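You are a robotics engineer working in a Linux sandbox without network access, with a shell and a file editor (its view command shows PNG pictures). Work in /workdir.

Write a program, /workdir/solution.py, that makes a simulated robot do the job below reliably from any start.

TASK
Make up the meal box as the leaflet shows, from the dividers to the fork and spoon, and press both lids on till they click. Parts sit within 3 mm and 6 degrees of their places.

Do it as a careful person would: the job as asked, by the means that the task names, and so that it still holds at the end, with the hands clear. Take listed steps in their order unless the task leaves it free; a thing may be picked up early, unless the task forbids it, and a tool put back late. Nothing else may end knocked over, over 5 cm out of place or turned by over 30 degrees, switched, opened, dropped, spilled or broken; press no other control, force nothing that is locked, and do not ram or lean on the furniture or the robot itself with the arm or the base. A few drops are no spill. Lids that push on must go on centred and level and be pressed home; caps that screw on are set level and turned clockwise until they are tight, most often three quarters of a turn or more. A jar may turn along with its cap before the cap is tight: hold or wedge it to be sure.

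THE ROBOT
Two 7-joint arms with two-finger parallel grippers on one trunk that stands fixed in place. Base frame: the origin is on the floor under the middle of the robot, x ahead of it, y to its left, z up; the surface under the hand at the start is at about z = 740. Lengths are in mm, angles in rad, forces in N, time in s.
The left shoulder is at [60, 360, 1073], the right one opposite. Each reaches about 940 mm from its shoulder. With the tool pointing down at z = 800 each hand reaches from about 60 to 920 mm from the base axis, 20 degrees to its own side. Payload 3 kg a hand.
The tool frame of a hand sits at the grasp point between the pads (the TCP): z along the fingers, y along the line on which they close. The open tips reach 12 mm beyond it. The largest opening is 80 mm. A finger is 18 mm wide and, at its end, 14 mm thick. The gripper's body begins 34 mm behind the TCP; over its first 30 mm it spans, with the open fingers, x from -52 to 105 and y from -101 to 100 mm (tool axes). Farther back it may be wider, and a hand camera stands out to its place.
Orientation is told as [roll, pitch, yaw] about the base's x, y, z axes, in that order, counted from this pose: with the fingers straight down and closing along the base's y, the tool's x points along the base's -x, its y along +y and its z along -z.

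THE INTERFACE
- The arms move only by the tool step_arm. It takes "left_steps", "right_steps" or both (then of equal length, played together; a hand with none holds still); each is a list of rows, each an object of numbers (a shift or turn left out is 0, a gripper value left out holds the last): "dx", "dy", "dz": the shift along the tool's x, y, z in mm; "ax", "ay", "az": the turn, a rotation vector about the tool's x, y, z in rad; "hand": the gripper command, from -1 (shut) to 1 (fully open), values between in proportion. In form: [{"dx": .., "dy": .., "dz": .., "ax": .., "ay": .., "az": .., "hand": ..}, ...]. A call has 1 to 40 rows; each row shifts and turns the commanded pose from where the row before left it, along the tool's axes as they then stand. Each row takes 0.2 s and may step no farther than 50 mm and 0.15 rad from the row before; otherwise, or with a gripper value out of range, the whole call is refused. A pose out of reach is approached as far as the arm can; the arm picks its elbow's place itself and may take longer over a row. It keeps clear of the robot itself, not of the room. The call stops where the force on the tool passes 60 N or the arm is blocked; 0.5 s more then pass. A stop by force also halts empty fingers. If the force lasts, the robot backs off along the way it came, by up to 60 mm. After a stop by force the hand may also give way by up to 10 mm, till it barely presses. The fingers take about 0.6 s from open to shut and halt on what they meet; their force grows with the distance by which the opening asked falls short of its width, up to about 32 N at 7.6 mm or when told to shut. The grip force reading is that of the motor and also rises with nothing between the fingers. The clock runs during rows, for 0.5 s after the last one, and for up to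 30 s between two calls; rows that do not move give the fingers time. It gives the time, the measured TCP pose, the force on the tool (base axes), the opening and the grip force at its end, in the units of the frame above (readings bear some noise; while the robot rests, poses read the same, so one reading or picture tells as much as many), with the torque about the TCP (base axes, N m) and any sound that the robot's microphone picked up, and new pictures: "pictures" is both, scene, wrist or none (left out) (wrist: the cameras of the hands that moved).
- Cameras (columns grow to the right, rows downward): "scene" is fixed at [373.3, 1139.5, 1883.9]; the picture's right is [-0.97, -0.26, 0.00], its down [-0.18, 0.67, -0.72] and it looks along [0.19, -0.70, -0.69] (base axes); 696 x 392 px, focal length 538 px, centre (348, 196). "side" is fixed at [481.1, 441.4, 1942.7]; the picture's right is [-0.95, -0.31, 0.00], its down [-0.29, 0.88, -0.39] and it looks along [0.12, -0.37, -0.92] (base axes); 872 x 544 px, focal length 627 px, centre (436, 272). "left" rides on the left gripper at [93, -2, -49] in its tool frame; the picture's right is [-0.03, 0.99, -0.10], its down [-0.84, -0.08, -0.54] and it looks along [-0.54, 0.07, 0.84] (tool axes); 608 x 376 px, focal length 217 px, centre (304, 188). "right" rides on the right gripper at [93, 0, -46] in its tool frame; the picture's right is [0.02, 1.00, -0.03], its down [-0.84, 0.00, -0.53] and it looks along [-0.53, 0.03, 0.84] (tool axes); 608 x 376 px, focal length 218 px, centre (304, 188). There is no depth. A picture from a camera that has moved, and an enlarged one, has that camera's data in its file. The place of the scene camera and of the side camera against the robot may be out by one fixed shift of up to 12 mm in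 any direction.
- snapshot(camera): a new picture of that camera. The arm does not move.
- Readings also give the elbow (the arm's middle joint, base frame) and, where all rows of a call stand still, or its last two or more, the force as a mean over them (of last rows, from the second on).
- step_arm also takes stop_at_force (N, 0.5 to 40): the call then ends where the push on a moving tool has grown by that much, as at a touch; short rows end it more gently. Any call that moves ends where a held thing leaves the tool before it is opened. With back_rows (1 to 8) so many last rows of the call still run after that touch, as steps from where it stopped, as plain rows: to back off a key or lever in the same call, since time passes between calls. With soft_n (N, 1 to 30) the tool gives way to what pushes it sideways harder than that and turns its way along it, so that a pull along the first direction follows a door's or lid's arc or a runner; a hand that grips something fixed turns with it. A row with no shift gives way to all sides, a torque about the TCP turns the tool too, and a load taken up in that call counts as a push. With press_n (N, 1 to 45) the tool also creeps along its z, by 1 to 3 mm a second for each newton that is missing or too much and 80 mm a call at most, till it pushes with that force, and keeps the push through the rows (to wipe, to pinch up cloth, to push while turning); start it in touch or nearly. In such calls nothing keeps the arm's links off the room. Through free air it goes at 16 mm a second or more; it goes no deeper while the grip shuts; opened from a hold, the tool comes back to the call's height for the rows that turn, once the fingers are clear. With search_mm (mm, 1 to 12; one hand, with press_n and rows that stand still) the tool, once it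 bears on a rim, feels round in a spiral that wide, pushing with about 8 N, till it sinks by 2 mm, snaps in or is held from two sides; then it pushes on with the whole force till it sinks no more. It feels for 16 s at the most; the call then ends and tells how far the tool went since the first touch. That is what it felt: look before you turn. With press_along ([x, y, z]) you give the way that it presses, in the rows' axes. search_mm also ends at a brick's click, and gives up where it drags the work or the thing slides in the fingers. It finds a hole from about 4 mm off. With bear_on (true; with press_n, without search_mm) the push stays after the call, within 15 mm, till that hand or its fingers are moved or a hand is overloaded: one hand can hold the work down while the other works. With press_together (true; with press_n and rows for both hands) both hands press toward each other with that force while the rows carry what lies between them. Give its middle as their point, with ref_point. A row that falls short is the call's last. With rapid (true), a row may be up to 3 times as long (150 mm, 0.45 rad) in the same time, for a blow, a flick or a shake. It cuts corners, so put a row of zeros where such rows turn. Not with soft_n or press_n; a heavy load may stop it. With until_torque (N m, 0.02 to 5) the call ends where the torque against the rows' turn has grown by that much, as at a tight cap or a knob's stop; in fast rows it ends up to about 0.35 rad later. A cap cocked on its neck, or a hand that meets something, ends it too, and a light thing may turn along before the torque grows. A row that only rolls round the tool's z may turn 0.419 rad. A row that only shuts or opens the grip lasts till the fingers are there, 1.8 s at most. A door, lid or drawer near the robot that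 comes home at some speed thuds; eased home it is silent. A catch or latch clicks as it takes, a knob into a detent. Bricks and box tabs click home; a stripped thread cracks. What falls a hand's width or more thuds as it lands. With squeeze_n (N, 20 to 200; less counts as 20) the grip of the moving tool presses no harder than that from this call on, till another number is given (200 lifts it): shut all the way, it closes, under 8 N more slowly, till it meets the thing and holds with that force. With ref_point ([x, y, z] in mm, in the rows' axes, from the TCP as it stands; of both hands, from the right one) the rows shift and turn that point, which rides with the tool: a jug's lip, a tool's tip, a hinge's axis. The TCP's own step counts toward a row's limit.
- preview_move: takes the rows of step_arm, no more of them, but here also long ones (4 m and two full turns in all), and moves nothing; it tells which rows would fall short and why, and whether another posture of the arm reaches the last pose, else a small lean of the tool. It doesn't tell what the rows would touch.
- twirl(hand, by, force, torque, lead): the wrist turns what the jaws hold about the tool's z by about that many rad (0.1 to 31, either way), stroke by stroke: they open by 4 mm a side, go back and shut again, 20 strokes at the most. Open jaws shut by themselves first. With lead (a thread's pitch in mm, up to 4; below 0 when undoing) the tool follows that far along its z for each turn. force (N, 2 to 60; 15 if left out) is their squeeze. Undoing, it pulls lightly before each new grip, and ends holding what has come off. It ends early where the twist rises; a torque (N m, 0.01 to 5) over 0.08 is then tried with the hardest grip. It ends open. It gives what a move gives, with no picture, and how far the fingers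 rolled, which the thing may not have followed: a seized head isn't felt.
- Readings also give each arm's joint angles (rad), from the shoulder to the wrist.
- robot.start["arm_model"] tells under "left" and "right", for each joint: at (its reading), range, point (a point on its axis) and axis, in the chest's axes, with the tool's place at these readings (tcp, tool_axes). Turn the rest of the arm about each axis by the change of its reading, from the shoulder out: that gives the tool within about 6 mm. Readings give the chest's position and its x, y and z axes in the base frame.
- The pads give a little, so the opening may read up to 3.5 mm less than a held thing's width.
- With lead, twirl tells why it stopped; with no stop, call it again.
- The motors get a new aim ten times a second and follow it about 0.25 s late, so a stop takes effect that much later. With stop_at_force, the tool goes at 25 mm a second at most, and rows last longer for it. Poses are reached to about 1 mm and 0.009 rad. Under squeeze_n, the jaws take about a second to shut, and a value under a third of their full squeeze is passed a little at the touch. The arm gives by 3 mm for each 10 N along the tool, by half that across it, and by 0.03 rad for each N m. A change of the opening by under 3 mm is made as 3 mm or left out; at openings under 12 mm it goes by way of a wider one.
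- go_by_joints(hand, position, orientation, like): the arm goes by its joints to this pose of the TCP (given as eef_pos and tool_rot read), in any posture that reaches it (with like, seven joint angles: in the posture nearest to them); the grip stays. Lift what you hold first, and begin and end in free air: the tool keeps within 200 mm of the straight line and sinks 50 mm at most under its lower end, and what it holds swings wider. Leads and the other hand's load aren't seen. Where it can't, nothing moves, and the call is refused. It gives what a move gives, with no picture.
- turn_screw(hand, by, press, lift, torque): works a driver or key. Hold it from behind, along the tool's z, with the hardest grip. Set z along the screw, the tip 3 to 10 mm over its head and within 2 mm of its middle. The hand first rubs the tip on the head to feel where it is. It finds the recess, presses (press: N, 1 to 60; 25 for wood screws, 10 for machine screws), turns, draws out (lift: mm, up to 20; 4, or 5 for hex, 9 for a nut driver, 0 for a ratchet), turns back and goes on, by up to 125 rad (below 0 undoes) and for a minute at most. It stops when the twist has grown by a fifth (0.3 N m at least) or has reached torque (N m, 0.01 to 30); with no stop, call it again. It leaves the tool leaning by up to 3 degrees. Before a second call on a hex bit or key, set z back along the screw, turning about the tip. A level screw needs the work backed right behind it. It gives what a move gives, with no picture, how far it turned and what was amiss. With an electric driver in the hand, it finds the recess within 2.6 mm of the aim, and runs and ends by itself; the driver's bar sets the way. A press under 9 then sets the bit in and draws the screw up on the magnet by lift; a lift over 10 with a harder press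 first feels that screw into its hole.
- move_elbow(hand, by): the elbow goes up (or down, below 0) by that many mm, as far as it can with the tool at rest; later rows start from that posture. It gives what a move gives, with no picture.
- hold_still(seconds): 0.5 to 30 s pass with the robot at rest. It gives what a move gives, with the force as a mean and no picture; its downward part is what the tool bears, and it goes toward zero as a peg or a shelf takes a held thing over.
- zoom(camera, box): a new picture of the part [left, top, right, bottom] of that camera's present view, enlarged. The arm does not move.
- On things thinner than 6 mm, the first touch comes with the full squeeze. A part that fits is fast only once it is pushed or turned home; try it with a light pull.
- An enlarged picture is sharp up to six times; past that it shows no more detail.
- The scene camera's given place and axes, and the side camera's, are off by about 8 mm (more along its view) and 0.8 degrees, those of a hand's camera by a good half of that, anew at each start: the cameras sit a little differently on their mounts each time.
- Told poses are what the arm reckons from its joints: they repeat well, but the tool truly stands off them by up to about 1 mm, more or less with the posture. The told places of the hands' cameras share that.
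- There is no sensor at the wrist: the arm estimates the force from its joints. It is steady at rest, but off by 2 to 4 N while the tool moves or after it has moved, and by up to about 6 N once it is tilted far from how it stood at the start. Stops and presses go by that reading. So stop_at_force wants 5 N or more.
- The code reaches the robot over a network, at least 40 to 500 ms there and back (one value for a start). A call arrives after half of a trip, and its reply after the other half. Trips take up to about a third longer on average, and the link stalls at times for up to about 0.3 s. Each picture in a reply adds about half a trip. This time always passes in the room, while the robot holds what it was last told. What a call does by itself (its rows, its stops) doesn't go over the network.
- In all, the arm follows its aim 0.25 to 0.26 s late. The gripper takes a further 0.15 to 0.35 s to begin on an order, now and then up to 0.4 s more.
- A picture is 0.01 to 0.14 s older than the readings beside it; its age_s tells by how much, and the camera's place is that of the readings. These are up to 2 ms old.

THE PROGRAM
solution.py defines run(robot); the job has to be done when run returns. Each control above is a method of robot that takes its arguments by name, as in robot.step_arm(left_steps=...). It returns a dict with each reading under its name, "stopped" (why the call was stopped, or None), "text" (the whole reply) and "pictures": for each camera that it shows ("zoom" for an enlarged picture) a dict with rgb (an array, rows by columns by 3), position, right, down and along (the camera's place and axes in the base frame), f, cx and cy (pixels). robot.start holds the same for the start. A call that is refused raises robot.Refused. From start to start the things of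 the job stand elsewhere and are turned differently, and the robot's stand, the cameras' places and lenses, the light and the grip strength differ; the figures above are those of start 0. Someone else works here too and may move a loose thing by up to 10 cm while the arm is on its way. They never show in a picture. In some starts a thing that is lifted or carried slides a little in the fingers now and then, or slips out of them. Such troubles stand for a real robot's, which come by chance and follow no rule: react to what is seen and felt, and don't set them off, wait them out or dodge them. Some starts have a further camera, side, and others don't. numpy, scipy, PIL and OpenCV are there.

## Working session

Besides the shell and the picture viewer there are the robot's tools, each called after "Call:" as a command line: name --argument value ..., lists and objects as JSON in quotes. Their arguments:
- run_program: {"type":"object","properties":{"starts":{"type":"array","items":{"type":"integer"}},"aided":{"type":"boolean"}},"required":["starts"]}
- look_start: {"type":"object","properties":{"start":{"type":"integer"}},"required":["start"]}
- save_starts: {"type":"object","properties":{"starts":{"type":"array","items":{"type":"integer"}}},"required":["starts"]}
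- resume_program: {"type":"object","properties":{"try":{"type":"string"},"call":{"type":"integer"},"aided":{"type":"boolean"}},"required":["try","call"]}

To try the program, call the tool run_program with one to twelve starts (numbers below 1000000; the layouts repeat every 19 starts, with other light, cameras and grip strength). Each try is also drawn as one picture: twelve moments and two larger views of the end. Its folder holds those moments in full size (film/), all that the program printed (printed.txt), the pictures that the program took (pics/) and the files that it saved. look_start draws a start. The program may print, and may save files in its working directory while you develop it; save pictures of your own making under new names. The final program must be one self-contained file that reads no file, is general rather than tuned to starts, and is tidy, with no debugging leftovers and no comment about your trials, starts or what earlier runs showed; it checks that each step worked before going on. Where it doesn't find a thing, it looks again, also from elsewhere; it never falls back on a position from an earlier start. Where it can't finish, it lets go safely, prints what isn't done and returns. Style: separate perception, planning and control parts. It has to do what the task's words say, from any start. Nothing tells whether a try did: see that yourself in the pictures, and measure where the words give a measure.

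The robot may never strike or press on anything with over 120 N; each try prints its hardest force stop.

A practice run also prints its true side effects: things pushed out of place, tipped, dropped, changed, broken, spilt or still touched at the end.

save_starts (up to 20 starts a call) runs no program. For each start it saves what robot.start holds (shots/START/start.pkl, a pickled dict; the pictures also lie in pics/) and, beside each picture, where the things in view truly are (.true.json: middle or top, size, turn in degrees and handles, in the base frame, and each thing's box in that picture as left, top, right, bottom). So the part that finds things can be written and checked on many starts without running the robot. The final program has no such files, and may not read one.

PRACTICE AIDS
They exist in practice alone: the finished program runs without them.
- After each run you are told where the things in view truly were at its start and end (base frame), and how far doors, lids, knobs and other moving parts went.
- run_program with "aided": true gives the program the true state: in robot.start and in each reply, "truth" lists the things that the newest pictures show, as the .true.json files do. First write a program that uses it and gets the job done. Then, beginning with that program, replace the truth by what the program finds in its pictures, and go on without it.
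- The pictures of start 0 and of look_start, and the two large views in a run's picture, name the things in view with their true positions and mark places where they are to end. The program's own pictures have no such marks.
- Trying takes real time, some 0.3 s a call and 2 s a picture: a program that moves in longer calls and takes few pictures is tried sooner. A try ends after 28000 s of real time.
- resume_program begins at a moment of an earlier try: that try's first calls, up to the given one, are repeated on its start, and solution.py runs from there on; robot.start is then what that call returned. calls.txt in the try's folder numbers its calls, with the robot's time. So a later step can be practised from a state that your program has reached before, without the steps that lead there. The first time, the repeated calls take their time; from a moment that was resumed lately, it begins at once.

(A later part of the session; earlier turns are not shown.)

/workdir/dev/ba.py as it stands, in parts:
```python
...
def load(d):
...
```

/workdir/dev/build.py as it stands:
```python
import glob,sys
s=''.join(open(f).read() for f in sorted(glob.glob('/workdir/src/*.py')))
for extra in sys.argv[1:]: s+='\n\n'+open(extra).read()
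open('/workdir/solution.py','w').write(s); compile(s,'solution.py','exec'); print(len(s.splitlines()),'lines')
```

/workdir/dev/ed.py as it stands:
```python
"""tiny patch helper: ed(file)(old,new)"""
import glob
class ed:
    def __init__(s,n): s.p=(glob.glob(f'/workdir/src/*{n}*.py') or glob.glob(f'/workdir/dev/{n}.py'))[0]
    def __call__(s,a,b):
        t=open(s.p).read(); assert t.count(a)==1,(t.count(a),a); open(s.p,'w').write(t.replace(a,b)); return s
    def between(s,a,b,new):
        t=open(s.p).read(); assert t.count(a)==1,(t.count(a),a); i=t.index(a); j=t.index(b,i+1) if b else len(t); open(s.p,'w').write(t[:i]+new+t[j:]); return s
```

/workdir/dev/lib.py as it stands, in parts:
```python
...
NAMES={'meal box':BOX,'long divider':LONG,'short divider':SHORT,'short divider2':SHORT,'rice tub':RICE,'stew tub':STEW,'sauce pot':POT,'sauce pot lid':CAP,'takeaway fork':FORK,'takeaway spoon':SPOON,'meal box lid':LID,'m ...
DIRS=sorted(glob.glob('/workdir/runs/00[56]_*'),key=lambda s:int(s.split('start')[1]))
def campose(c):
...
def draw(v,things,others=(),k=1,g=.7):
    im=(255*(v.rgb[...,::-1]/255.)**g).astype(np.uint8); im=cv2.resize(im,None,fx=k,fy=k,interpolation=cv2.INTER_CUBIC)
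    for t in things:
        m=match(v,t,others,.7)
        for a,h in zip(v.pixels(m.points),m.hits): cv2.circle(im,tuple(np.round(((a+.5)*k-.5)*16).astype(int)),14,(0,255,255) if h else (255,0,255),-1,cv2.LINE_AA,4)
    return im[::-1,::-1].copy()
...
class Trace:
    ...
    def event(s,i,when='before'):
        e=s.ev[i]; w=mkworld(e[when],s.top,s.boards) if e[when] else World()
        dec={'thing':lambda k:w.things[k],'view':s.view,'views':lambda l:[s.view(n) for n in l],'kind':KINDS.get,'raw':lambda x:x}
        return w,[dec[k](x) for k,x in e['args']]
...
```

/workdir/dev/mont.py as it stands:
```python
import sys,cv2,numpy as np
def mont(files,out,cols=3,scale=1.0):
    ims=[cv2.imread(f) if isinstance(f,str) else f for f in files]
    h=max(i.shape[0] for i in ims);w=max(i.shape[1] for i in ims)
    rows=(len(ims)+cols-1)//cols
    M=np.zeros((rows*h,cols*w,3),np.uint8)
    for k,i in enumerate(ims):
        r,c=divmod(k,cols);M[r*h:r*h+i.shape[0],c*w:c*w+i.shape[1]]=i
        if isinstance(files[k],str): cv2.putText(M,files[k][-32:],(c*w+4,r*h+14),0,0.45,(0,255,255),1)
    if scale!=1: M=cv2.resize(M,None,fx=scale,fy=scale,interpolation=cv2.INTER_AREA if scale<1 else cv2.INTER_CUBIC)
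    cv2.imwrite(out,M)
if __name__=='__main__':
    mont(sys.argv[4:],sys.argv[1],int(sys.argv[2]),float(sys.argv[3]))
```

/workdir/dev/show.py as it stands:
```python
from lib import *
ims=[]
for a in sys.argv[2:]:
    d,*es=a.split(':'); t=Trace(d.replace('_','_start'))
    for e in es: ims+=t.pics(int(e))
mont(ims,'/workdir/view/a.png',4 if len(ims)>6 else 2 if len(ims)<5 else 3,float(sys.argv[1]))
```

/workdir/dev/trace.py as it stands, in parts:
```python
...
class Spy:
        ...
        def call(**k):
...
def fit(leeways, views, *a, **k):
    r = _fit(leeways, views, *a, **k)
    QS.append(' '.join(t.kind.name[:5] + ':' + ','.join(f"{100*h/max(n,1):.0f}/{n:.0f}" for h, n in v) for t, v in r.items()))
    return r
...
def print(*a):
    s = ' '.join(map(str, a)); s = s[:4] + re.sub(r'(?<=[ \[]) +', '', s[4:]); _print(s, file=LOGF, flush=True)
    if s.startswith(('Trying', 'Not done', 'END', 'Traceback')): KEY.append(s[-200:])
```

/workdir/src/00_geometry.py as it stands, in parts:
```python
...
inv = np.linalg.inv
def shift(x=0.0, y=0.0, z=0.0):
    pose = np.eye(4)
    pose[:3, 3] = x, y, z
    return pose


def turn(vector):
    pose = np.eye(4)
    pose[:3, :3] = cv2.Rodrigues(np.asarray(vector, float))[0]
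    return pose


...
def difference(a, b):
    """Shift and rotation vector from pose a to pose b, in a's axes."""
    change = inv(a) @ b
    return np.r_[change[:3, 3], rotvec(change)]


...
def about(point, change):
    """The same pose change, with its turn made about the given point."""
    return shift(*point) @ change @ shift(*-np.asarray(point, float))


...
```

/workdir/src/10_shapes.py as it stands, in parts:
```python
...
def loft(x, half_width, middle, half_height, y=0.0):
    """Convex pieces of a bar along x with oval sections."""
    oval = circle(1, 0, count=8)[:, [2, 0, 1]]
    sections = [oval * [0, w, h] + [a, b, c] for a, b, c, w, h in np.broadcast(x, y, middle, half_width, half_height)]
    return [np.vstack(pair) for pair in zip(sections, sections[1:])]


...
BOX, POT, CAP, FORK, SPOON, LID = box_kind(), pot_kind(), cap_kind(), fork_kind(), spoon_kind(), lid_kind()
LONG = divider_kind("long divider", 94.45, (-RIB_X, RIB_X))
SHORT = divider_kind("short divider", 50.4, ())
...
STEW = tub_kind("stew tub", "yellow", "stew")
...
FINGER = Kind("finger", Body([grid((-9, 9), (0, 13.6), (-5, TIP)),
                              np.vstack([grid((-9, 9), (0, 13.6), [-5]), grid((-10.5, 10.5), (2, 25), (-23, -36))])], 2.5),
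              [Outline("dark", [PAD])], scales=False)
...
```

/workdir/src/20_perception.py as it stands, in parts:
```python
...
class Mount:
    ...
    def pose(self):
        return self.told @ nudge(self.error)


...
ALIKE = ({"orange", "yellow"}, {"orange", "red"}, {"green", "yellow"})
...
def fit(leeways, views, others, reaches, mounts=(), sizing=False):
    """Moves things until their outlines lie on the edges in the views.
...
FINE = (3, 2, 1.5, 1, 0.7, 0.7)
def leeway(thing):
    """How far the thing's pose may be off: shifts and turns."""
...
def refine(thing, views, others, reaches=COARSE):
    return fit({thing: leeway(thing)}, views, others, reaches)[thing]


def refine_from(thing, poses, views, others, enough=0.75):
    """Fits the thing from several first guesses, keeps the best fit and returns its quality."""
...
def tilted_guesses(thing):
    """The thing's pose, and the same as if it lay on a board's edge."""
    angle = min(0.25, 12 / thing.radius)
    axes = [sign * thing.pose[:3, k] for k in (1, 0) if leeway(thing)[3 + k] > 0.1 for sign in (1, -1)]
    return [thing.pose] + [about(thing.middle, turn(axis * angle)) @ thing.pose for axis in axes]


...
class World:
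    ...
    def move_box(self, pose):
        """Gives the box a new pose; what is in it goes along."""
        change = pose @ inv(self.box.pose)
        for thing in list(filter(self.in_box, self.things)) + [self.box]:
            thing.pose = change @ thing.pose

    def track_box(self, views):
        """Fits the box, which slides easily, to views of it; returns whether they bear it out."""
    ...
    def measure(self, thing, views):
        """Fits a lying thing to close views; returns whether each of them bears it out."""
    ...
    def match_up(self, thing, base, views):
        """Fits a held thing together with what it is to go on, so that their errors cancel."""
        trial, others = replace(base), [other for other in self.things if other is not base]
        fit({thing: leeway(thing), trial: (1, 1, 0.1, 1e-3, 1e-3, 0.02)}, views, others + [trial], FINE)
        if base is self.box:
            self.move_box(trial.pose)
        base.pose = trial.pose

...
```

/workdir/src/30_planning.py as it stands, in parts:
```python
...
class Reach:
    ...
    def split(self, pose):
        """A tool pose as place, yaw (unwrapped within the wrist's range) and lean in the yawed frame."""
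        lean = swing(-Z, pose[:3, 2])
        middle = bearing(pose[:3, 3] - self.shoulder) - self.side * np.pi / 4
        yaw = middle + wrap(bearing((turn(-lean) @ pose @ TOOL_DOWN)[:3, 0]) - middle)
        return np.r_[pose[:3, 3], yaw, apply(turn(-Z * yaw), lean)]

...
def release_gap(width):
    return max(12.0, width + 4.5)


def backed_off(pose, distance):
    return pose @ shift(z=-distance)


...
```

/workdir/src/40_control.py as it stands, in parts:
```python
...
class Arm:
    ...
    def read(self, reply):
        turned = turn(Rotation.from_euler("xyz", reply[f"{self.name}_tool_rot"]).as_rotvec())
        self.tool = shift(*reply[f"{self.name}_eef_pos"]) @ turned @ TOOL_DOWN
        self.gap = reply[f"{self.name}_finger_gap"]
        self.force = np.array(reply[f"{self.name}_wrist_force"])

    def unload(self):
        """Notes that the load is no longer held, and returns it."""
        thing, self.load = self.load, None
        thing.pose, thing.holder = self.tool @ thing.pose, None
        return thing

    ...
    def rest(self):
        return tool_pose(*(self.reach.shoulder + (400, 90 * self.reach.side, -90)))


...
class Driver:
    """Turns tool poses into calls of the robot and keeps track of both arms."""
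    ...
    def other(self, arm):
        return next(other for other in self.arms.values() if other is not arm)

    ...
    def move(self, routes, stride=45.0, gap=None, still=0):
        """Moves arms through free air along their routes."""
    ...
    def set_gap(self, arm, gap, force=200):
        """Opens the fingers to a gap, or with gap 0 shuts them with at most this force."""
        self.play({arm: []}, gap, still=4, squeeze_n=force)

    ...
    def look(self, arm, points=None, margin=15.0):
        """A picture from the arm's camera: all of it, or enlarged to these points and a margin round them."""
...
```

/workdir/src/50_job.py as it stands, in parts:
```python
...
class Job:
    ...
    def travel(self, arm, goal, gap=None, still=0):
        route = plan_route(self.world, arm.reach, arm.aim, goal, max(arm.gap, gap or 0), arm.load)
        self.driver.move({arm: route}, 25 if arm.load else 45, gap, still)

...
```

```bash
cd /workdir && for s in 0 2 4; do sed -n '/take fork/,$p' runs/011_start$s/trace.txt | cut -c1-170 | grep -v "  #" | head -19; echo; done; sed -n '/take pot lid/,/take fork/p' runs/011_start0/trace.txt | cut -c1-200 | grep -E "match_up|measure_l|lowered|snap|MISFIT"; grep -B2 "fell short" runs/011_start2/trace.txt | cut -c1-200 | head
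```

```text
#309 take fork[651.1 -329.4 763.4] 200.00
   pick right [6. 0. 16.7] z[0.0, 0.0, -1.0] open 19 cost 1.0
  E72 missing fork[651.1 -329.4 763.4] -> d[0. 0. 0. -0. 0. -0.] | fork:89/155 spoon:85/98 box l:100/59
#316 put right
  E73 measure_load fork(held) -> True d[-0.5 0.2 0.6 0.3 -0.6 -0.1] | fork:43/61,50/131,98/120,99/138
  E74 match_up fork(held) box[686.6 -19. 755.3] -> d[0. 0. -0.1 -0.1 -0. -0. ] d[-0. -0. -0. -0. 0. -0.] | fork:38/61,49/132,98/121,99/142 box:100/170,100/61,88/186,73/89
   lowered to 0.3
  E75 measure box[687.3 -14.7 755.3] -> True d[0.3 4.3 -0.1 0. 0. 0.4] | box:82/250,88/201
  E76 measure fork[684. -52.6 750.9] -> False d[-0. -0. -0. 0. 0. -0.] | fork:68/142,24/147
Trying again: the fork is not where it was.
#334 search fork[684. -52.6 750.9]
  E77 identify ['fork[684. -52.6 750.9]'] -> | 
  E78 refind fork[684. -52.6 750.9] -> False d[-0. -0. -0. 0. 0. -0.] | 
  E79 identify ['fork[684. -52.6 750.9]'] -> | 
  E80 refind fork[684. -52.6 750.9] -> False d[-0. -0. -0. 0. 0. -0.] | 
Trying again: the fork is nowhere to be seen.
#356 search fork[684. -52.6 750.9]
  E81 identify ['fork[684. -52.6 750.9]'] -> | 
  E82 refind fork[684. -52.6 750.9] -> False d[-0. -0. -0. 0. 0. -0.] | 

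#269 take fork[702. -160. 768.2] 200.00
   pick right [6.2 0. 19.9] z[0.15, 0.0, -0.99] open 20 cost 4.2
  E62 missing fork[702. -160. 768.2] -> d[-0. 0. -0. 0. 0. 0.] | box:98/60 fork:90/177 spoon:100/24 box l:0/0
#276 put right
  E63 measure_load fork(held) -> True d[1.8 0.1 -0.5 -0.2 -0.4 -0.2] | fork:51/113,70/285,99/146,99/142
  E64 match_up fork(held) box[682.8 95.4 762.3] -> d[0. -0. -0. -0.1 0. -0. ] d[0. 0. 0. -0. 0. -0.] | fork:51/112,70/284,98/147,99/140 box:64/159,100/51,94/102,94/106
   lowered to 1.6
  E65 measure box[680.8 100.8 762.3] -> True d[0.2 5.7 -0. 0. 0. 0.5] | box:97/234,95/193
  E66 measure fork[697.7 64.6 759.7] -> True d[0.1 -2.7 0.6 5.6 -1.8 1.5] | fork:62/154,34/174
MISFIT fork [1.2 -3.5 2.2] [5.6 -2. 1.6]
#293 push fork[697.7 64.6 759.7]
  E67 measure box[680.8 100.8 762.2] -> True d[0. -0. -0. 0. 0. -0.] | box:100/221,93/199
  E68 measure fork[697.7 64.6 759.6] -> False d[0. 0. 0. -0. 0. -0.] | fork:19/138,43/174
Trying again: the fork is not where it was.
#303 search fork[697.7 64.6 759.6]
  E69 identify ['fork[697.7 64.6 759.6]'] -> | 
  E70 refind fork[697.7 64.6 759.6] -> False d[0. 0. 0. -0. 0. -0.] | 
  E71 identify ['fork[697.7 64.6 759.6]'] -> | 
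  E72 refind fork[697.7 64.6 759.6] -> False d[0. 0. 0. -0. 0. -0.] | 

#271 take fork[692.5 -247.5 765. ] 200.00
   pick right [5.5 0. 16.4] z[0.0, 0.0, -1.0] open 19 cost 0.0
  E62 missing fork[692.5 -247.5 765. ] -> d[-0. 0. 0. -0. 0. -0.] | fork:97/190 spoon:72/29 box l:100/25
#278 put right
  E63 measure_load fork(held) -> True d[0.9 0.2 0.1 1. -0.2 0.4] | fork:52/50,75/97,98/185,99/234
  E64 match_up fork(held) box[721.8 66.8 754.5] -> d[0.1 -0.1 -0. 0.3 -0. 0.1] d[0. 0. 0. -0. -0. 0.] | fork:72/50,52/97,98/186,99/234 box:95/146,74/43,98/171,94/96
   lowered to 0.4
  E65 measure box[725. 64.5 754.5] -> True d[0.4 4. 0. 0. 0. -0. ] | box:96/207,88/240
  E66 measure fork[692.9 86.4 749. ] -> True d[-2.3 -2.3 -1.7 1.4 1.9 -0. ] | fork:80/187,35/122
MISFIT fork [-2.3 -6.5 -1.3] [1.5 1.6 -0.2]
#296 take fork[692.9 86.4 749. ] 200.00
   pick left [5.5 0. 17.3] z[0.15, -0.0, -0.99] open 13 cost 7.5
  E67 missing fork[692.9 86.4 749. ] -> d[0. 0. 0. -0. -0. 0.] | box:100/98 long :95/93 short:76/21 short:71/7 rice :91/113 stew :100/136 sauce:67/6 pot l:98/48 fork:93/2
#303 put left
  E68 measure_load fork(held) -> True d[2.3 -0.1 1.4 -0.9 -2.3 -0.1] | fork:36/109,44/261,97/209,96/209
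  E69 match_up fork(held) box[725. 63.5 754.5] -> d[-0. -0.1 0.3 -0.4 -0.6 0. ] d[0. 0.1 -0. 0. -0. 0. ] | fork:45/102,79/257,94/208,94/208 box:63/147,76/46,99/133,100/13
   lowered to 1.4
  E70 measure box[731.1 59.9 754.5] -> True d[-0. 7. -0. 0. -0. -0.3] | box:93/216,99/149
  E71 measure fork[702.7 76.9 751.7] -> False d[0. 0. 0. -0. -0. -0.] | fork:48/214,21/195

  E55 measure_load pot lid(held) -> True d[-0.2 1. 0. 0.3 -0.1 -0. ] | pot l:100/22,100/50,0/0,0/0
  E56 match_up pot lid(held) sauce pot[689.4 17.5 761.9] -> d[0. -0.1 -0.1 0. -0. -0. ] d[1.1 0.2 0. -0. 0. 0. ] | pot l:100/22,100/50,0/0,0/0 sauce:69/32,66/71,90/40,97/89
   lowered to 5.7
  E57 measure_load pot lid(held) -> True d[-0.1 0.4 0.3 0.7 0.2 -0. ] | pot l:91/22,98/49,0/0,0/0
  E58 match_up pot lid(held) sauce pot[690.2 17.1 762. ] -> d[0. -0. -0.1 -0. 0. -0. ] d[0.8 -0.4 0. 0. 0. -0. ] | pot l:95/22,100/49,0/0,0/0 sauce:72/32,76/72,88/42,94/85
   lowered to 5.8
  E59 measure_load pot lid(held) -> True d[-0. 0.2 -0.1 0.8 0. -0. ] | pot l:100/20,100/47,0/0,0/0
  E60 match_up pot lid(held) sauce pot[690.5 16.8 762.1] -> d[0.1 -0.1 -0.1 0.1 -0.1 -0. ] d[0.4 -0.3 0. 0. 0. 0. ] | pot l:100/20,100/47,0/0,0/0 sauce:75/32,74/72,93/43,93/88
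   lowered to 5.4
  E61 measure_load pot lid(held) -> True d[0. -0. 0.3 0.6 0.1 -0. ] | pot l:95/20,100/45,0/0,0/0
  E62 match_up pot lid(held) sauce pot[690.9 16.1 762.2] -> d[0. -0.2 -0.2 -0. -0. 0. ] d[0.4 -0.4 0. -0. 0. 0.1] | pot l:95/20,100/45,0/0,0/0 sauce:59/32,74/73,89/44,97/91
   lowered to 5.9
  E63 measure_load pot lid(held) -> True d[-0. -0.1 -0.4 -0.2 0. -0. ] | pot l:95/20,100/46,0/0,0/0
  E64 match_up pot lid(held) sauce pot[691.6 15.4 762.2] -> d[0. -0.1 -0. 0.1 -0. -0. ] d[0.8 -0.4 0. -0. 0. 0. ] | pot l:90/20,100/46,0/0,0/0 sauce:55/33,57/70,91/44,96/92
   lowered to 5.4
  E65 measure_load pot lid(held) -> True d[-0.1 0.3 0.2 0.3 -0. -0. ] | pot l:95/20,100/45,0/0,0/0
  E66 match_up pot lid(held) sauce pot[691.6 15.5 762.2] -> d[0. -0.1 0. 0.1 -0. 0. ] d[-0.1 -0.1 0. -0. 0. 0. ] | pot l:95/20,100/45,0/0,0/0 sauce:52/33,56/72,91/44,96/92
   lowered to 0.7
MISFIT pot lid [1.6 -0.8 0.8] [0.6 -1.2 0. ]
   #299 l press25 z797.1 F[-5 4 25] g0.0 {'heard': 'snap'}
MISFIT pot lid [0.7 -0.2 -0.2] [1.4 -0.9 0. ]
  E85 identify ['fork[697.7 64.6 759.6]'] -> | 
  E86 refind fork[697.7 64.6 759.6] -> False d[0. 0. 0. -0. 0. -0.] | 
Trying again: the left arm did not get through (it fell short).
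--
#430 search fork[697.7 64.6 759.6]
   #432 r z965.1 F[-1 0 0] g79.6 {'right hand out of reach, approached as far as the arm can': 'row 9 (row 9: joint 1 at its end (1 is at the shoulder); short by 42.0 mm and 0.035 rad)'}
Trying again: the right arm did not get through (it fell short).
#433 search fork[697.7 64.6 759.6]
   #434 r z965.4 F[-1 1 0] g79.6 {'right hand out of reach, approached as far as the arm can': 'row 1 (row 1: joint 1 at its end (1 is at the shoulder); short by 42.0 mm and 0.035 rad)'}
Trying again: the right arm did not get through (it fell short).
```

```bash
cd /workdir/dev && python3 show.py 0.75 011_0:56:76 011_2:68:64
```

```text
(no output)
```

View /workdir/view/a.png

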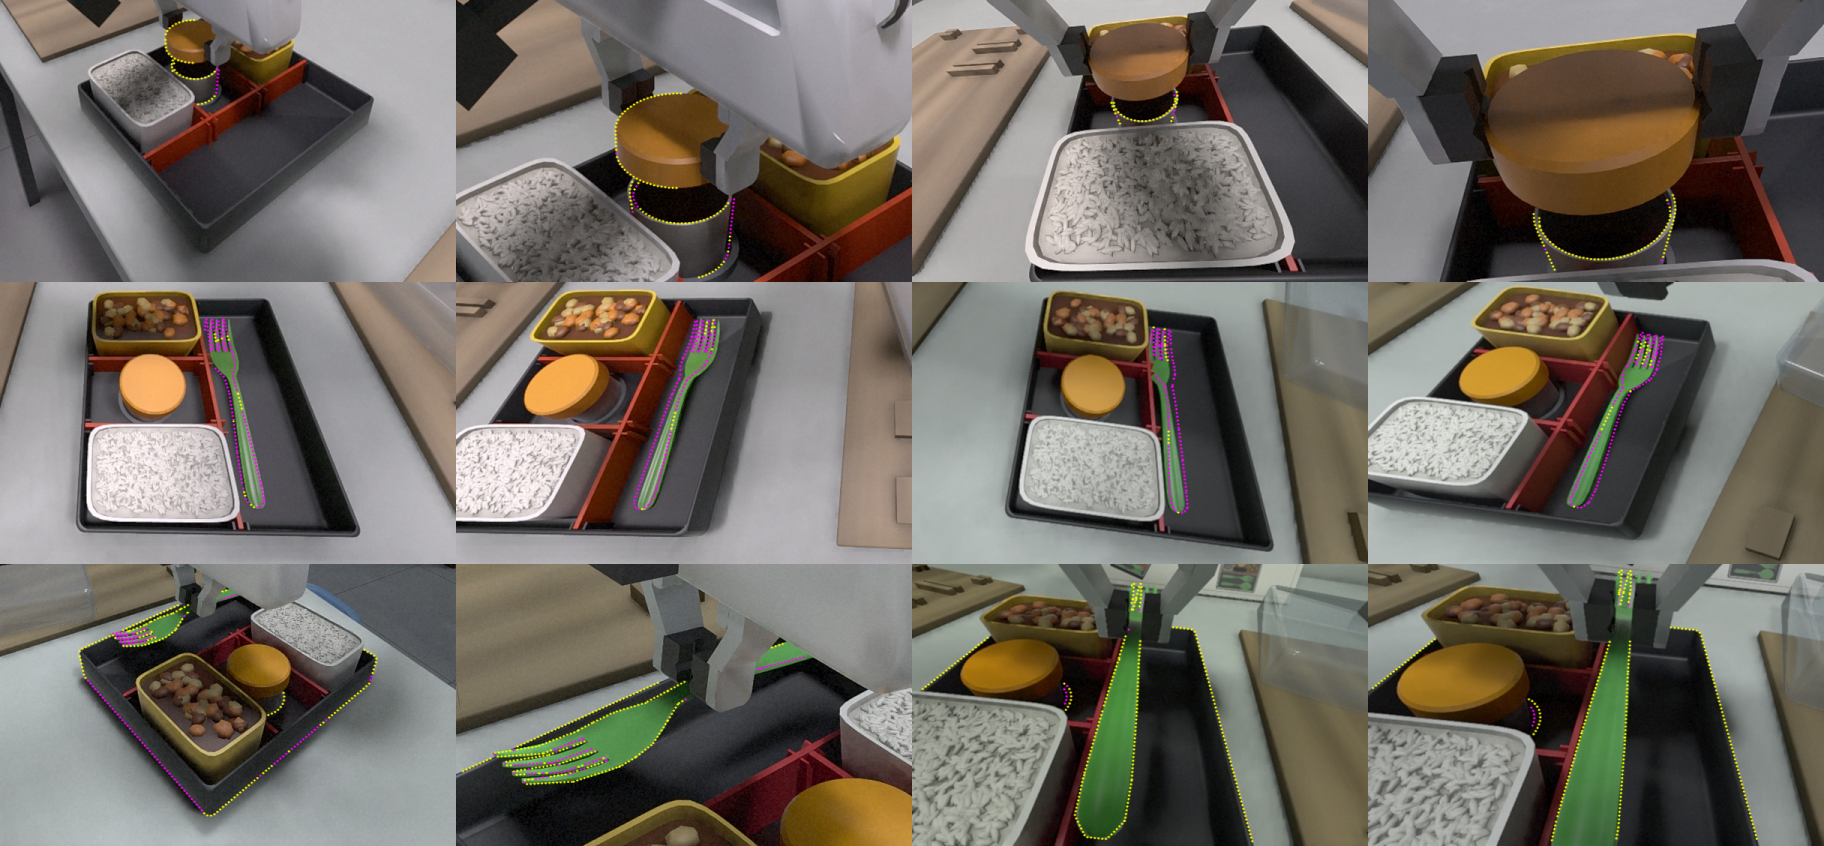

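```bash
cd /workdir/dev && python3 - <<'E'
from ed import ed
e=ed('perception')
e.between("# For each tone: the weights","def silhouette",'''# For each tone: what is added to red, green and blue before taking their logarithms, and its measure from these.
TONES = {"dark": (100, lambda r, g, b: -0.67 * (r + g + b)),
         "light": (10, lambda r, g, b: 0.33 * (r + g + b)),
         "shade": (10, lambda r, g, b: -0.5 * (r + g)),
         "red": (10, lambda r, g, b: np.maximum(r - g, 0)),
         "orange": (10, lambda r, g, b: np.maximum(np.minimum(1.5 * (r - g), g - b), 0.2)),
         "green": (10, lambda r, g, b: np.maximum(g - np.maximum(r, b), -0.03)),
         "white": (10, lambda r, g, b: 0.5 * g + 0.8 * b),
         "yellow": (10, lambda r, g, b: 0.2 * r + 1.1 * g - 0.8 * b),
         "any": (10, lambda r, g, b: 0.3 * g + b - 0.4 * r)}


''')
e('''    weights, offset = TONES[tone]
    level = np.log(profile + offset) @ np.array(weights)
''','''    offset, measure = TONES[tone]
    level = measure(*np.moveaxis(np.log(profile + offset), -1, 0))
''')
e('''            alike = other.kind is not BOX and any(outline.tone == tone or {outline.tone, tone} in ALIKE
                                                  for outline in other.kind.outlines[:1])
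''','''            alike = any(outline.tone == tone for outline in other.kind.outlines[:1]) and other.kind is not BOX
''')
e("nor before one of a like tone","nor before one of their own tone")
e.between("    def match_up","    def missing",'''    def match_up(self, thing, base, views):
        """Fits a held thing together with the box and with what it is to go on, so that their errors cancel."""
        before = self.box.pose
        leeways = {thing: leeway(thing), base: (2, 2, 0.3, 0.005, 0.005, 0.02), self.box: leeway(self.box)}
        fit(leeways, views, self.things, (5, 4) + FINE)
        found, self.box.pose = {key: key.pose for key in (base, self.box)}, before
        self.move_box(found[self.box])
        base.pose = found[base]

''')
e.between("        before = thing.pose\n        merit = refine_from(thing, tilted","        tally = refine(thing, views, self.things, FINE[-2:])",'''        before = thing.pose
        aside = [before @ shift(y=y) for y in (5, -5)]
        merit = refine_from(thing, tilted_guesses(thing) + aside, views, self.things)
        if thing.kind in (FORK, SPOON):
            over = about(thing.middle, turn(thing.pose[:3, 0] * np.pi)) @ thing.pose
            merit = refine_from(thing, [thing.pose, over], views, self.things, enough=1)
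''')
e=ed('shapes')
e('''    for k in (-1, -1 / 3, 1 / 3, 1):
        pieces += loft((49, 66, 82), (2.2, 2, 0.7), (1.3, 3.1, 9.1), (1, 1, 0.6), k * np.array([10.2, 9.4, 8.9]))
''','''    tines = [loft((49, 66, 82), (2.2, 2, 0.7), (1.3, 3.1, 9.1), (1, 1, 0.6), side * np.array([10.2, 9.4, 8.9]))
             for side in (-1, 1)]
    pieces += [np.vstack(pair) for pair in zip(*tines)]
''')
E
cat > redo.py <<'E'
"""redo.py RUN:EVENT... or RUNGLOB:name[:kind] - repeats perception events with the present code"""
from lib import *
import lib
ims=[]; Q=[]; _f=lib.fit
def f2(l,v,*a,**k):
    r=_f(l,v,*a,**k); Q.append(' '.join(t.kind.name[:5]+':'+','.join(f"{100*h/max(n,1):.0f}/{n:.0f}" for h,n in x) for t,x in r.items())); return r
lib.fit=f2
for a in sys.argv[1:]:
  d,*es=a.split(':')
  for dd in sorted(glob.glob('/workdir/runs/'+d.replace('_','_start'))):
    t=Trace(dd); ids=map(int,es) if es[0].isdigit() else [i for i,e in enumerate(t.ev) if e['name']==es[0] and (len(es)<2 or es[1] in (e['before'][e['args'][0][1]][0] if e['args'][0][0]=='thing' else e['args'][0][1]))]
    for i in ids:
        w,x=t.event(i); e=t.ev[i]; r=getattr(w,e['name'])(*x); w2,x2=t.event(i,'after')
        print(dd[-9:],i,e['name'],r if not isinstance(r,(list,Thing)) else '',*[f"{p.kind.name} vs run {(np.r_[p.middle-q.middle,difference(q.pose,p.pose)[3:]*57]).round(1).tolist()}" for p,q in zip(x,x2) if isinstance(p,Thing)],Q[-1])
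        if es[0].isdigit(): ims+=[draw(v,[p for p in x if isinstance(p,Thing)],w.things) for y in x for v in (y if isinstance(y,list) else [y]) if isinstance(v,View)]
if ims: mont(ims,'/workdir/view/a.png',4 if len(ims)>6 else 2 if len(ims)<5 else 3,0.75)
E
python3 redo.py '011_*:measure:fork' '01[01]_0:measure_load:pot lid' '011_*:match_up:pot lid' | cut -c1-220
```

```text
11_start0 71 measure True fork vs run [0.1, 0.6, -0.0, -0.3, -0.4, 0.0] fork:91/230,80/158
11_start0 76 measure True fork vs run [-0.7, -3.1, -1.3, 0.2, -0.6, -1.2] fork:83/111,86/120
11_start2 61 measure True fork vs run [0.2, -0.3, 0.0, 0.2, -0.1, -0.0] fork:85/234,88/160
11_start2 66 measure True fork vs run [0.8, -1.5, -2.0, -3.0, 1.6, -1.9] fork:86/108,81/120
11_start2 68 measure True fork vs run [-1.4, 4.3, -1.7, -5.6, 1.4, 0.8] fork:78/93,81/117
11_start4 61 measure True fork vs run [0.0, -0.3, 0.1, 0.7, -0.3, -0.0] fork:86/223,90/145
11_start4 66 measure True fork vs run [-0.3, 0.5, 1.3, -1.2, -2.2, -0.9] fork:91/116,87/87
11_start4 71 measure True fork vs run [-4.8, 4.2, -1.6, 0.2, -0.2, -1.2] fork:91/131,93/110Traceback (most recent call last):
  File "/workdir/dev/redo.py", line 13, in <module>
    w,x=t.event(i); e=t.ev[i]; r=getattr(w,e['name'])(*x); w2,x2=t.event(i,'after')
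                                 ~~~~~~~~~~~~~~~~~~~~^^^^
TypeError: World.measure_load() takes 3 positional arguments but 4 were given
```

```bash
cd /workdir/dev && python3 redo.py '011_*:match_up:pot lid' '011_*:measure:pot lid' '011_*:match_up:fork' | cut -c1-260; python3 redo.py 011_0:56 011_4:69 >/dev/null; python3 - <<'E'
import pickle
s=pickle.load(open('/workdir/shots/0/start.pkl','rb')); print([k for k in s]); print(s['arm_model']['left']['range'])
E
```

```text
11_start0 56 match_up None pot lid vs run [-0.9, -0.2, -0.6, -2.8, -0.6, 0.1] sauce pot vs run [-0.1, 0.0, 0.2, -0.0, 0.1, -0.0] pot l:70/27,77/60,65/72,69/153 sauce:73/33,67/72,90/41,97/89 box:100/165,100/35,100/65,100/44
11_start0 58 match_up None pot lid vs run [-1.2, -0.2, -0.5, -2.9, -0.8, 0.1] sauce pot vs run [-0.1, 0.1, 0.1, -0.0, 0.0, 0.0] pot l:74/27,80/59,67/72,71/151 sauce:81/32,72/71,88/42,94/88 box:99/164,100/34,98/65,100/45
11_start0 60 match_up None pot lid vs run [-1.2, -0.2, -0.5, -2.6, -0.4, 0.1] sauce pot vs run [-0.2, 0.0, 0.2, -0.0, 0.0, -0.0] pot l:70/27,68/59,66/71,69/150 sauce:72/32,75/73,96/45,92/91 box:96/164,100/33,100/64,100/47
11_start0 62 match_up None pot lid vs run [-0.7, -0.1, -0.2, -1.3, -0.1, -0.1] sauce pot vs run [-0.2, 0.1, 0.2, 0.1, 0.1, 0.1] pot l:85/27,97/59,69/71,68/150 sauce:70/33,85/75,86/44,96/92 box:98/164,100/35,100/65,100/45
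11_start0 64 match_up None pot lid vs run [-1.0, -0.1, -0.1, -0.6, 0.1, 0.1] sauce pot vs run [-0.0, 0.1, 0.0, 0.0, 0.0, 0.0] pot l:73/26,86/59,69/70,70/151 sauce:58/33,60/72,89/45,96/94 box:99/163,100/30,100/65,94/47
11_start0 66 match_up None pot lid vs run [-1.2, -0.1, -0.0, -0.8, 0.2, -0.1] sauce pot vs run [-0.1, 0.1, 0.0, 0.0, 0.1, -0.0] pot l:74/27,85/59,63/70,66/151 sauce:58/33,59/74,89/46,94/95 box:99/165,100/33,100/64,100/46
11_start2 56 match_up None pot lid vs run [-0.1, -0.0, 0.1, 0.0, -0.1, -0.0] sauce pot vs run [0.0, -0.1, -0.0, -0.1, -0.1, -0.1] pot l:100/21,94/51,93/70,93/140 sauce:82/28,96/68,94/49,100/87 box:96/164,82/40,88/178,100/76
11_start4 56 match_up None pot lid vs run [0.4, -0.0, -0.5, -0.3, -0.2, -0.1] sauce pot vs run [0.1, 0.2, 0.1, 0.0, 0.0, -0.0] pot l:95/37,100/60,64/61,65/139 sauce:97/34,100/53,98/42,99/89 box:85/162,24/46,97/118,95/37
11_start0 53 measure True pot lid vs run [0.1, -0.0, -0.1, 0.1, 0.0, 0.0] pot l:93/150,74/155
11_start0 68 measure True pot lid vs run [-0.0, -0.1, 0.1, 0.8, 0.2, -1.2] pot l:88/57,93/57
11_start0 70 measure True pot lid vs run [-0.0, -0.0, 0.3, -0.0, 1.1, 0.3] pot l:96/49,94/53
11_start2 53 measure True pot lid vs run [-0.0, -0.0, 0.0, 0.0, 0.0, -0.1] pot l:86/155,96/165
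11_start2 58 measure True pot lid vs run [0.1, 0.0, 0.2, -0.7, -0.1, -1.8] pot l:92/60,96/57
11_start2 60 measure True pot lid vs run [0.0, -0.0, 0.3, -0.8, -0.7, -0.8] pot l:89/55,96/57
11_start4 53 measure True pot lid vs run [0.0, -0.0, -0.0, -0.0, -0.0, 0.1] pot l:100/152,100/153
11_start4 58 measure True pot lid vs run [-0.2, 0.0, 0.2, -0.1, 0.3, 1.3] pot l:93/56,97/64
11_start4 60 measure True pot lid vs run [-0.1, 0.1, 0.1, -0.1, 0.4, 3.1] pot l:91/44,98/64
11_start0 74 match_up None fork vs run [0.0, -0.1, -0.1, -0.4, -0.0, -0.1] box vs run [0.0, -0.0, 0.0, 0.0, -0.0, 0.0] fork:38/58,48/133,98/96,99/107 box:100/167,100/61,88/186,73/89
11_start2 64 match_up None fork vs run [-0.0, 0.1, -0.1, 0.1, -0.1, 0.1] box vs run [0.0, -0.0, 0.0, 0.0, -0.0, -0.0] fork:86/59,87/149,98/125,98/117 box:64/159,100/51,94/102,94/106
11_start4 64 match_up None fork vs run [-0.0, -0.0, -0.1, 0.5, -0.1, -0.1] box vs run [-0.0, 0.0, -0.0, 0.0, 0.0, -0.0] fork:57/70,62/132,91/91,89/119 box:94/149,66/44,98/171,94/96
11_start4 69 match_up None fork vs run [0.1, -0.1, -0.1, -1.0, -0.2, -0.0] box vs run [0.0, 0.0, 0.0, -0.0, 0.0, 0.0] fork:80/61,93/137,85/101,87/101 box:63/146,68/44,99/133,100/133
['stopped', 'text', 't', 'left_eef_pos', 'left_tool_rot', 'left_wrist_force', 'left_ft_torque', 'left_finger_gap', 'left_grip_force', 'left_joint angles', 'left_elbow', 'right_eef_pos', 'right_tool_rot', 'right_wrist_force', 'right_ft_torque', 'right_finger_gap', 'right_grip_force', 'right_joint angles', 'right_elbow', 'chest position', 'chest axes', 'pictures', 'arm_model']
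[[-2.86234, 2.86234], [-1.72788, 1.72788], [-2.86234, 2.86234], [0.10472, 3.03687], [-2.86234, 2.86234], [-0.57596, 3.12414], [-3.64774, 2.07694]]
```

View /workdir/view/a.png

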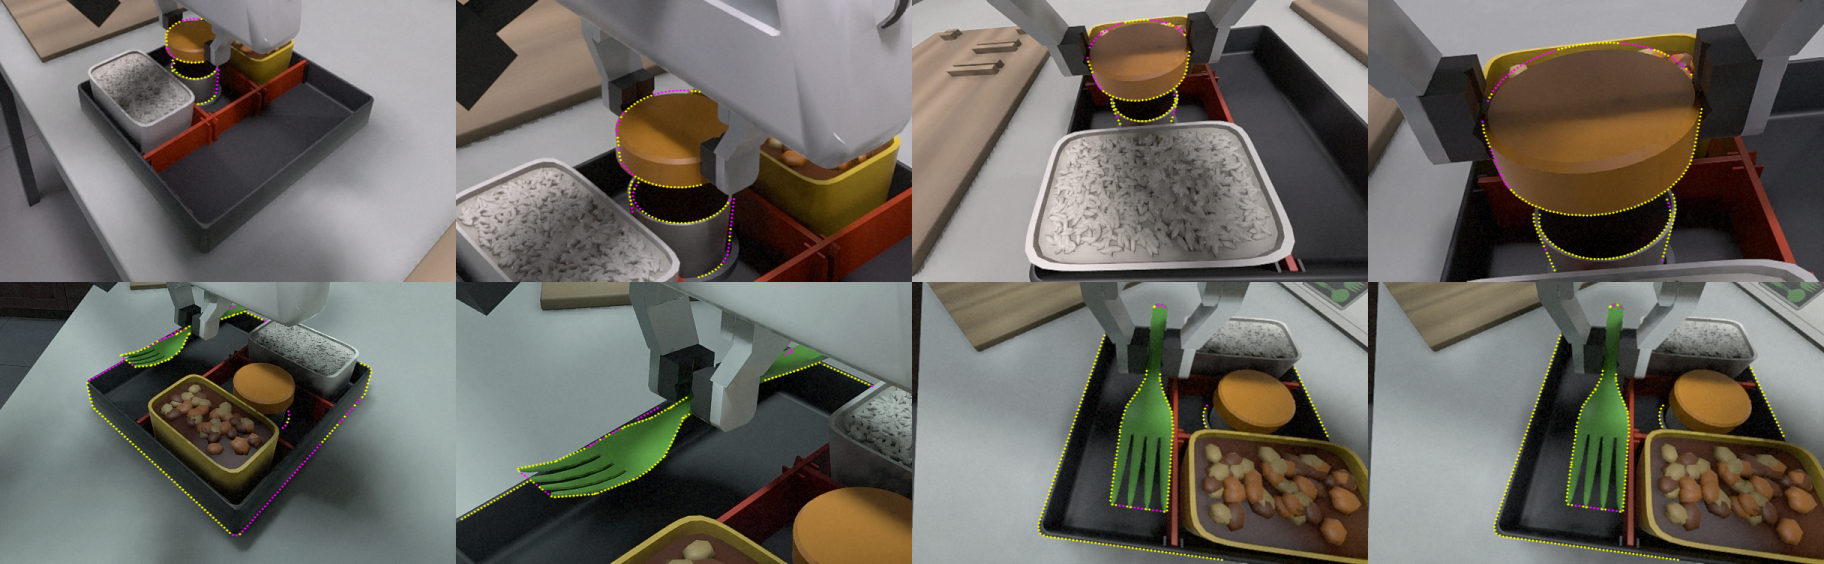

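```bash
cd /workdir/dev && python3 - <<'E'
from ed import ed
e=ed('perception')
e('''            alike = any(outline.tone == tone for outline in other.kind.outlines[:1]) and other.kind is not BOX
            ends = points[near] + rays[near] * (300 if alike else -3)
''','''            ends = points[near] + rays[near] * (300 if other.kind in CAMOUFLAGE.get(tone, ()) else -3)
''')
e('''0.3 * g + b - 0.4 * r)}
''','''0.3 * g + b - 0.4 * r)}
# The things before which an outline of a tone does not stand out.
CAMOUFLAGE = {"dark": (POT, LID, FINGER), "red": (LONG, SHORT), "orange": (STEW,), "green": (FORK, SPOON)}
''')
e("neither behind another thing nor before one of their own tone","neither hidden by another thing nor camouflaged")
e("return 5, 0.5, 5, 0.03, 0.15, 0.02","return 5, 0.1, 5, 0.02, 0.15, 0.02")
e=ed('control')
e('''        self.force = np''','''        self.joints = list(reply[f"{self.name}_joint angles"])
        self.force = np''')
e("        self.aim = self.tool\n        self.mount","        self.aim, self.easy_joints = self.tool, self.joints\n        self.mount")
e('''    def settle(''','''    def untwist(self, arm):
        """Takes an arm at its rest back to an easy posture, if its upper arm has wound round."""
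        if abs(arm.joints[2]) > 1.0 and not arm.load:
            arm.read(self.call("go_by_joints", hand=arm.name, position=arm.rest[:3, 3].tolist(), orientation=[0, 0, 0],
                               like=arm.easy_joints))
            arm.aim = arm.rest
            if arm.lag > 2:
                arm.aim = arm.tool

    def settle(''')
e=ed('job')
e('''            self.travel(arm, arm.rest)
''','''            self.travel(arm, arm.rest)
            self.driver.untwist(arm)
''')
e=ed('trace')
e("print('   lowered to', round(r, 1))","print('   lowered to', round(r, 1), difference(a[1], a[0].tool @ a[0].load.pose) * [1,1,1,57,57,57])")
e("_init = Job.__init__",'''_ut = Driver.untwist
def ut(d, arm):
    j = arm.joints; _ut(d, arm); print('   JOINTS', arm.name, np.array(j), np.array(arm.joints) if arm.joints is not j else '')
Driver.untwist = ut
_init = Job.__init__''')
E
cat > diag.py <<'E'
def _probe(j, arm, tag):
    b = j.world.box.pose
    vs = [j.driver.look(arm), j.driver.look(j.driver.other(arm), j.world.box.skin)]
    ok = j.world.track_box(vs); print('   DIAG', tag, ok, difference(b, j.world.box.pose) * [1,1,1,57,57,57], 'gap', arm.gap, 'tool in box', (inv(j.world.box.pose) @ arm.tool)[:3, 3], 's', round(j.world.scale, 3))
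def let_go(self, arm):
    t = arm.load; d = t.kind in (FORK, SPOON)
    if d: _probe(self, arm, 'lowered')
    arm.unload()
    self.driver.set_gap(arm, release_gap(arm.gap))
    if d: _probe(self, arm, 'opened')
    self.driver.move({arm: [backed_off(arm.aim, 35)]}, 12)
    if d: _probe(self, arm, 'backed')
Job.let_go = let_go
E
cd .. && python3 dev/build.py dev/diag.py dev/trace.py
```

```text
1952 lines
```

Call:
run_program --starts '[0,2,4]' --aided true

```text
start 0: the program ran to its end; ended at 664 s after 386 calls; force stops 0; side effects: none; picture: runs/012_start0/film.png
truly, at the start (base frame, mm): meal box middle [695.0, -69.0, 755.0], turned -15.0 degrees; long divider middle [903.0, 163.0, 761.0], turned -97.0 degrees; short divider middle [837.0, 213.0, 761.0], turned 77.0 degrees; short divider middle [786.0, 215.0, 761.0], turned 98.0 degrees; rice tub middle [700.0, 270.0, 771.0], turned -153.0 degrees; stew tub middle [655.0, 162.0, 771.0], turned 42.0 degrees; sauce pot middle [774.0, 347.0, 766.0], turned 79.0 degrees; takeaway fork middle [652.0, -331.0, 764.0], turned -87.0 degrees; takeaway spoon middle [526.0, -354.0, 745.0], turned -104.0 degrees; sauce pot lid middle [661.0, 408.0, 752.0], turned -113.0 degrees; meal box lid middle [782.0, -345.0, 778.0], turned 98.0 degrees; meal lid board middle [709.0, -332.0, 749.0], turned -96.0 degrees
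truly, at the end (base frame, mm): meal box middle [687.0, -18.0, 755.0], turned -5.0 degrees; long divider middle [686.0, -34.0, 756.0], turned -5.0 degrees; short divider middle [660.0, 21.0, 756.0], turned -95.0 degrees; short divider middle [720.0, 16.0, 756.0], turned 85.0 degrees; rice tub middle [627.0, 24.0, 766.0], turned 175.0 degrees; stew tub middle [753.0, 12.0, 766.0], turned -5.0 degrees; sauce pot middle [690.0, 18.0, 761.0], turned 74.0 degrees; takeaway fork middle [684.0, -52.0, 749.0], turned -4.0 degrees; takeaway spoon middle [682.0, -87.0, 749.0], turned -5.0 degrees; sauce pot lid middle [690.0, 18.0, 778.0], turned -28.0 degrees; meal box lid middle [687.0, -18.0, 792.0], turned 175.0 degrees; meal lid board middle [709.0, -332.0, 749.0], turned -96.0 degrees; divider board middle [782.0, 260.0, 748.0], turned -99.0 degrees
END t 663.5 calls 386 views 135 cpu 46

start 2: the program ran to its end; ended at 835 s after 416 calls; force stops 0; side effects: none; picture: runs/012_start2/film.png
truly, at the start (base frame, mm): meal box middle [812.0, 186.0, 763.0], turned 63.0 degrees; long divider middle [709.0, 565.0, 770.0], turned -57.0 degrees; short divider middle [755.0, 415.0, 770.0], turned 100.0 degrees; short divider middle [704.0, 407.0, 770.0], turned 100.0 degrees; rice tub middle [564.0, 361.0, 780.0], turned -63.0 degrees; stew tub middle [525.0, 473.0, 780.0], turned -145.0 degrees; sauce pot middle [652.0, 461.0, 774.0], turned -159.0 degrees; takeaway fork middle [702.0, -159.0, 768.0], turned 116.0 degrees; takeaway spoon middle [616.0, -262.0, 757.0], turned 143.0 degrees; sauce pot lid middle [595.0, 621.0, 754.0], turned -11.0 degrees; meal box lid middle [900.0, -120.0, 787.0], turned 3.0 degrees; divider board middle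 [660.0, 446.0, 756.0], turned -80.0 degrees; meal lid board middle [762.0, -151.0, 756.0], turned -77.0 degrees
truly, at the end (base frame, mm): meal box middle [682.0, 100.0, 763.0], turned 24.0 degrees; long divider middle [689.0, 84.0, 765.0], turned 24.0 degrees; short divider middle [639.0, 121.0, 765.0], turned 114.0 degrees; short divider middle [695.0, 146.0, 765.0], turned 114.0 degrees; rice tub middle [608.0, 109.0, 774.0], turned -157.0 degrees; stew tub middle [728.0, 160.0, 774.0], turned -157.0 degrees; sauce pot middle [667.0, 134.0, 769.0], turned -152.0 degrees; takeaway fork middle [697.0, 70.0, 758.0], turned 23.0 degrees; takeaway spoon middle [711.0, 34.0, 758.0], turned 23.0 degrees; sauce pot lid middle [667.0, 134.0, 788.0], turned -17.0 degrees; meal box lid middle [682.0, 100.0, 801.0], turned 24.0 degrees; divider board middle [660.0, 446.0, 756.0], turned -80.0 degrees
Trying again: the fingers met something on the way to the spoon.
Trying again: the fingers met something on the way to the spoon.
Trying again: the fingers met something on the way to the spoon.
END t 835.1 calls 416 views 144 cpu 60

start 4: the program ran to its end; ended at 1429 s after 901 calls; force stops 0; side effects: meal lid on the floor; picture: runs/012_start4/film.png
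truly, at the start (base frame, mm): meal box middle [790.0, 76.0, 755.0], turned -121.0 degrees; long divider middle [863.0, 360.0, 752.0], turned 98.0 degrees; short divider middle [763.0, 389.0, 761.0], turned 113.0 degrees; short divider middle [725.0, 370.0, 761.0], turned 119.0 degrees; rice tub middle [561.0, 265.0, 769.0], turned -85.0 degrees; stew tub middle [565.0, 367.0, 769.0], turned 87.0 degrees; sauce pot middle [679.0, 483.0, 765.0], turned -92.0 degrees; takeaway fork middle [693.0, -247.0, 765.0], turned 95.0 degrees; takeaway spoon middle [638.0, -366.0, 757.0], turned 101.0 degrees; sauce pot lid middle [576.0, 445.0, 755.0], turned -43.0 degrees; meal box lid middle [871.0, -329.0, 774.0], turned -157.0 degrees; divider board middle [668.0, 388.0, 749.0], turned -71.0 degrees; meal lid board middle [763.0, -250.0, 750.0], turned -86.0 degrees
truly, at the end (base frame, mm): meal box middle [653.0, 220.0, 755.0], turned -153.0 degrees; long divider middle [647.0, 234.0, 756.0], turned -153.0 degrees; short divider middle [644.0, 177.0, 756.0], turned 117.0 degrees; short divider middle [693.0, 203.0, 756.0], turned 117.0 degrees; rice tub middle [722.0, 223.0, 765.0], turned -153.0 degrees; stew tub middle [617.0, 171.0, 765.0], turned 27.0 degrees; sauce pot middle [669.0, 189.0, 760.0], turned -82.0 degrees; takeaway fork middle [639.0, 245.0, 750.0], turned -154.0 degrees; takeaway spoon middle [625.0, 274.0, 750.0], turned -152.0 degrees; sauce pot lid middle [669.0, 189.0, 776.0], turned -73.0 degrees; meal box lid middle [401.0, -596.0, 27.0], turned -124.0 degrees; meal lid board middle [764.0, -250.0, 750.0], turned -86.0 degrees; divider board middle [657.0, 439.0, 749.0], turned -69.0 degrees
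Trying again: the spoon does not go into its seat.
Trying again: the spoon does not go into its seat.
Trying again: the fingers met something on the way to the spoon.
Trying again: the fingers met something on the way to the spoon.
Trying again: the box is not where it was.
Trying again: the box is nowhere to be seen.
Trying again: the box is nowhere to be seen.
Trying again: the box is nowhere to be seen.
Trying again: the box is nowhere to be seen.
Trying again: the box is nowhere to be seen.
Trying again: the left arm did not get through (it fell short).
Trying again: the box is nowhere to be seen.
Trying again: the right arm did not get through (it fell short).
Trying again: the box is nowhere to be seen.
Trying again: the box is nowhere to be seen.
Trying again: the box is nowhere to be seen.
Trying again: the box is nowhere to be seen.
Trying again: the box is nowhere to be seen.
Trying again: the right arm did not get through (it fell short).
Trying again: the left arm did not get through (it fell short).
n, thing)
 ~~~~~~~~~~~~^^^^^^^^^^^^^^^^^^^^^
 File "solution.py", line 1837, in persist
 raise Unfinished("repeated attempts did not succeed")
<run_path>.Unfinished: repeated attempts did not succeed

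END t 1429.2 calls 901 views 387 cpu 106
```

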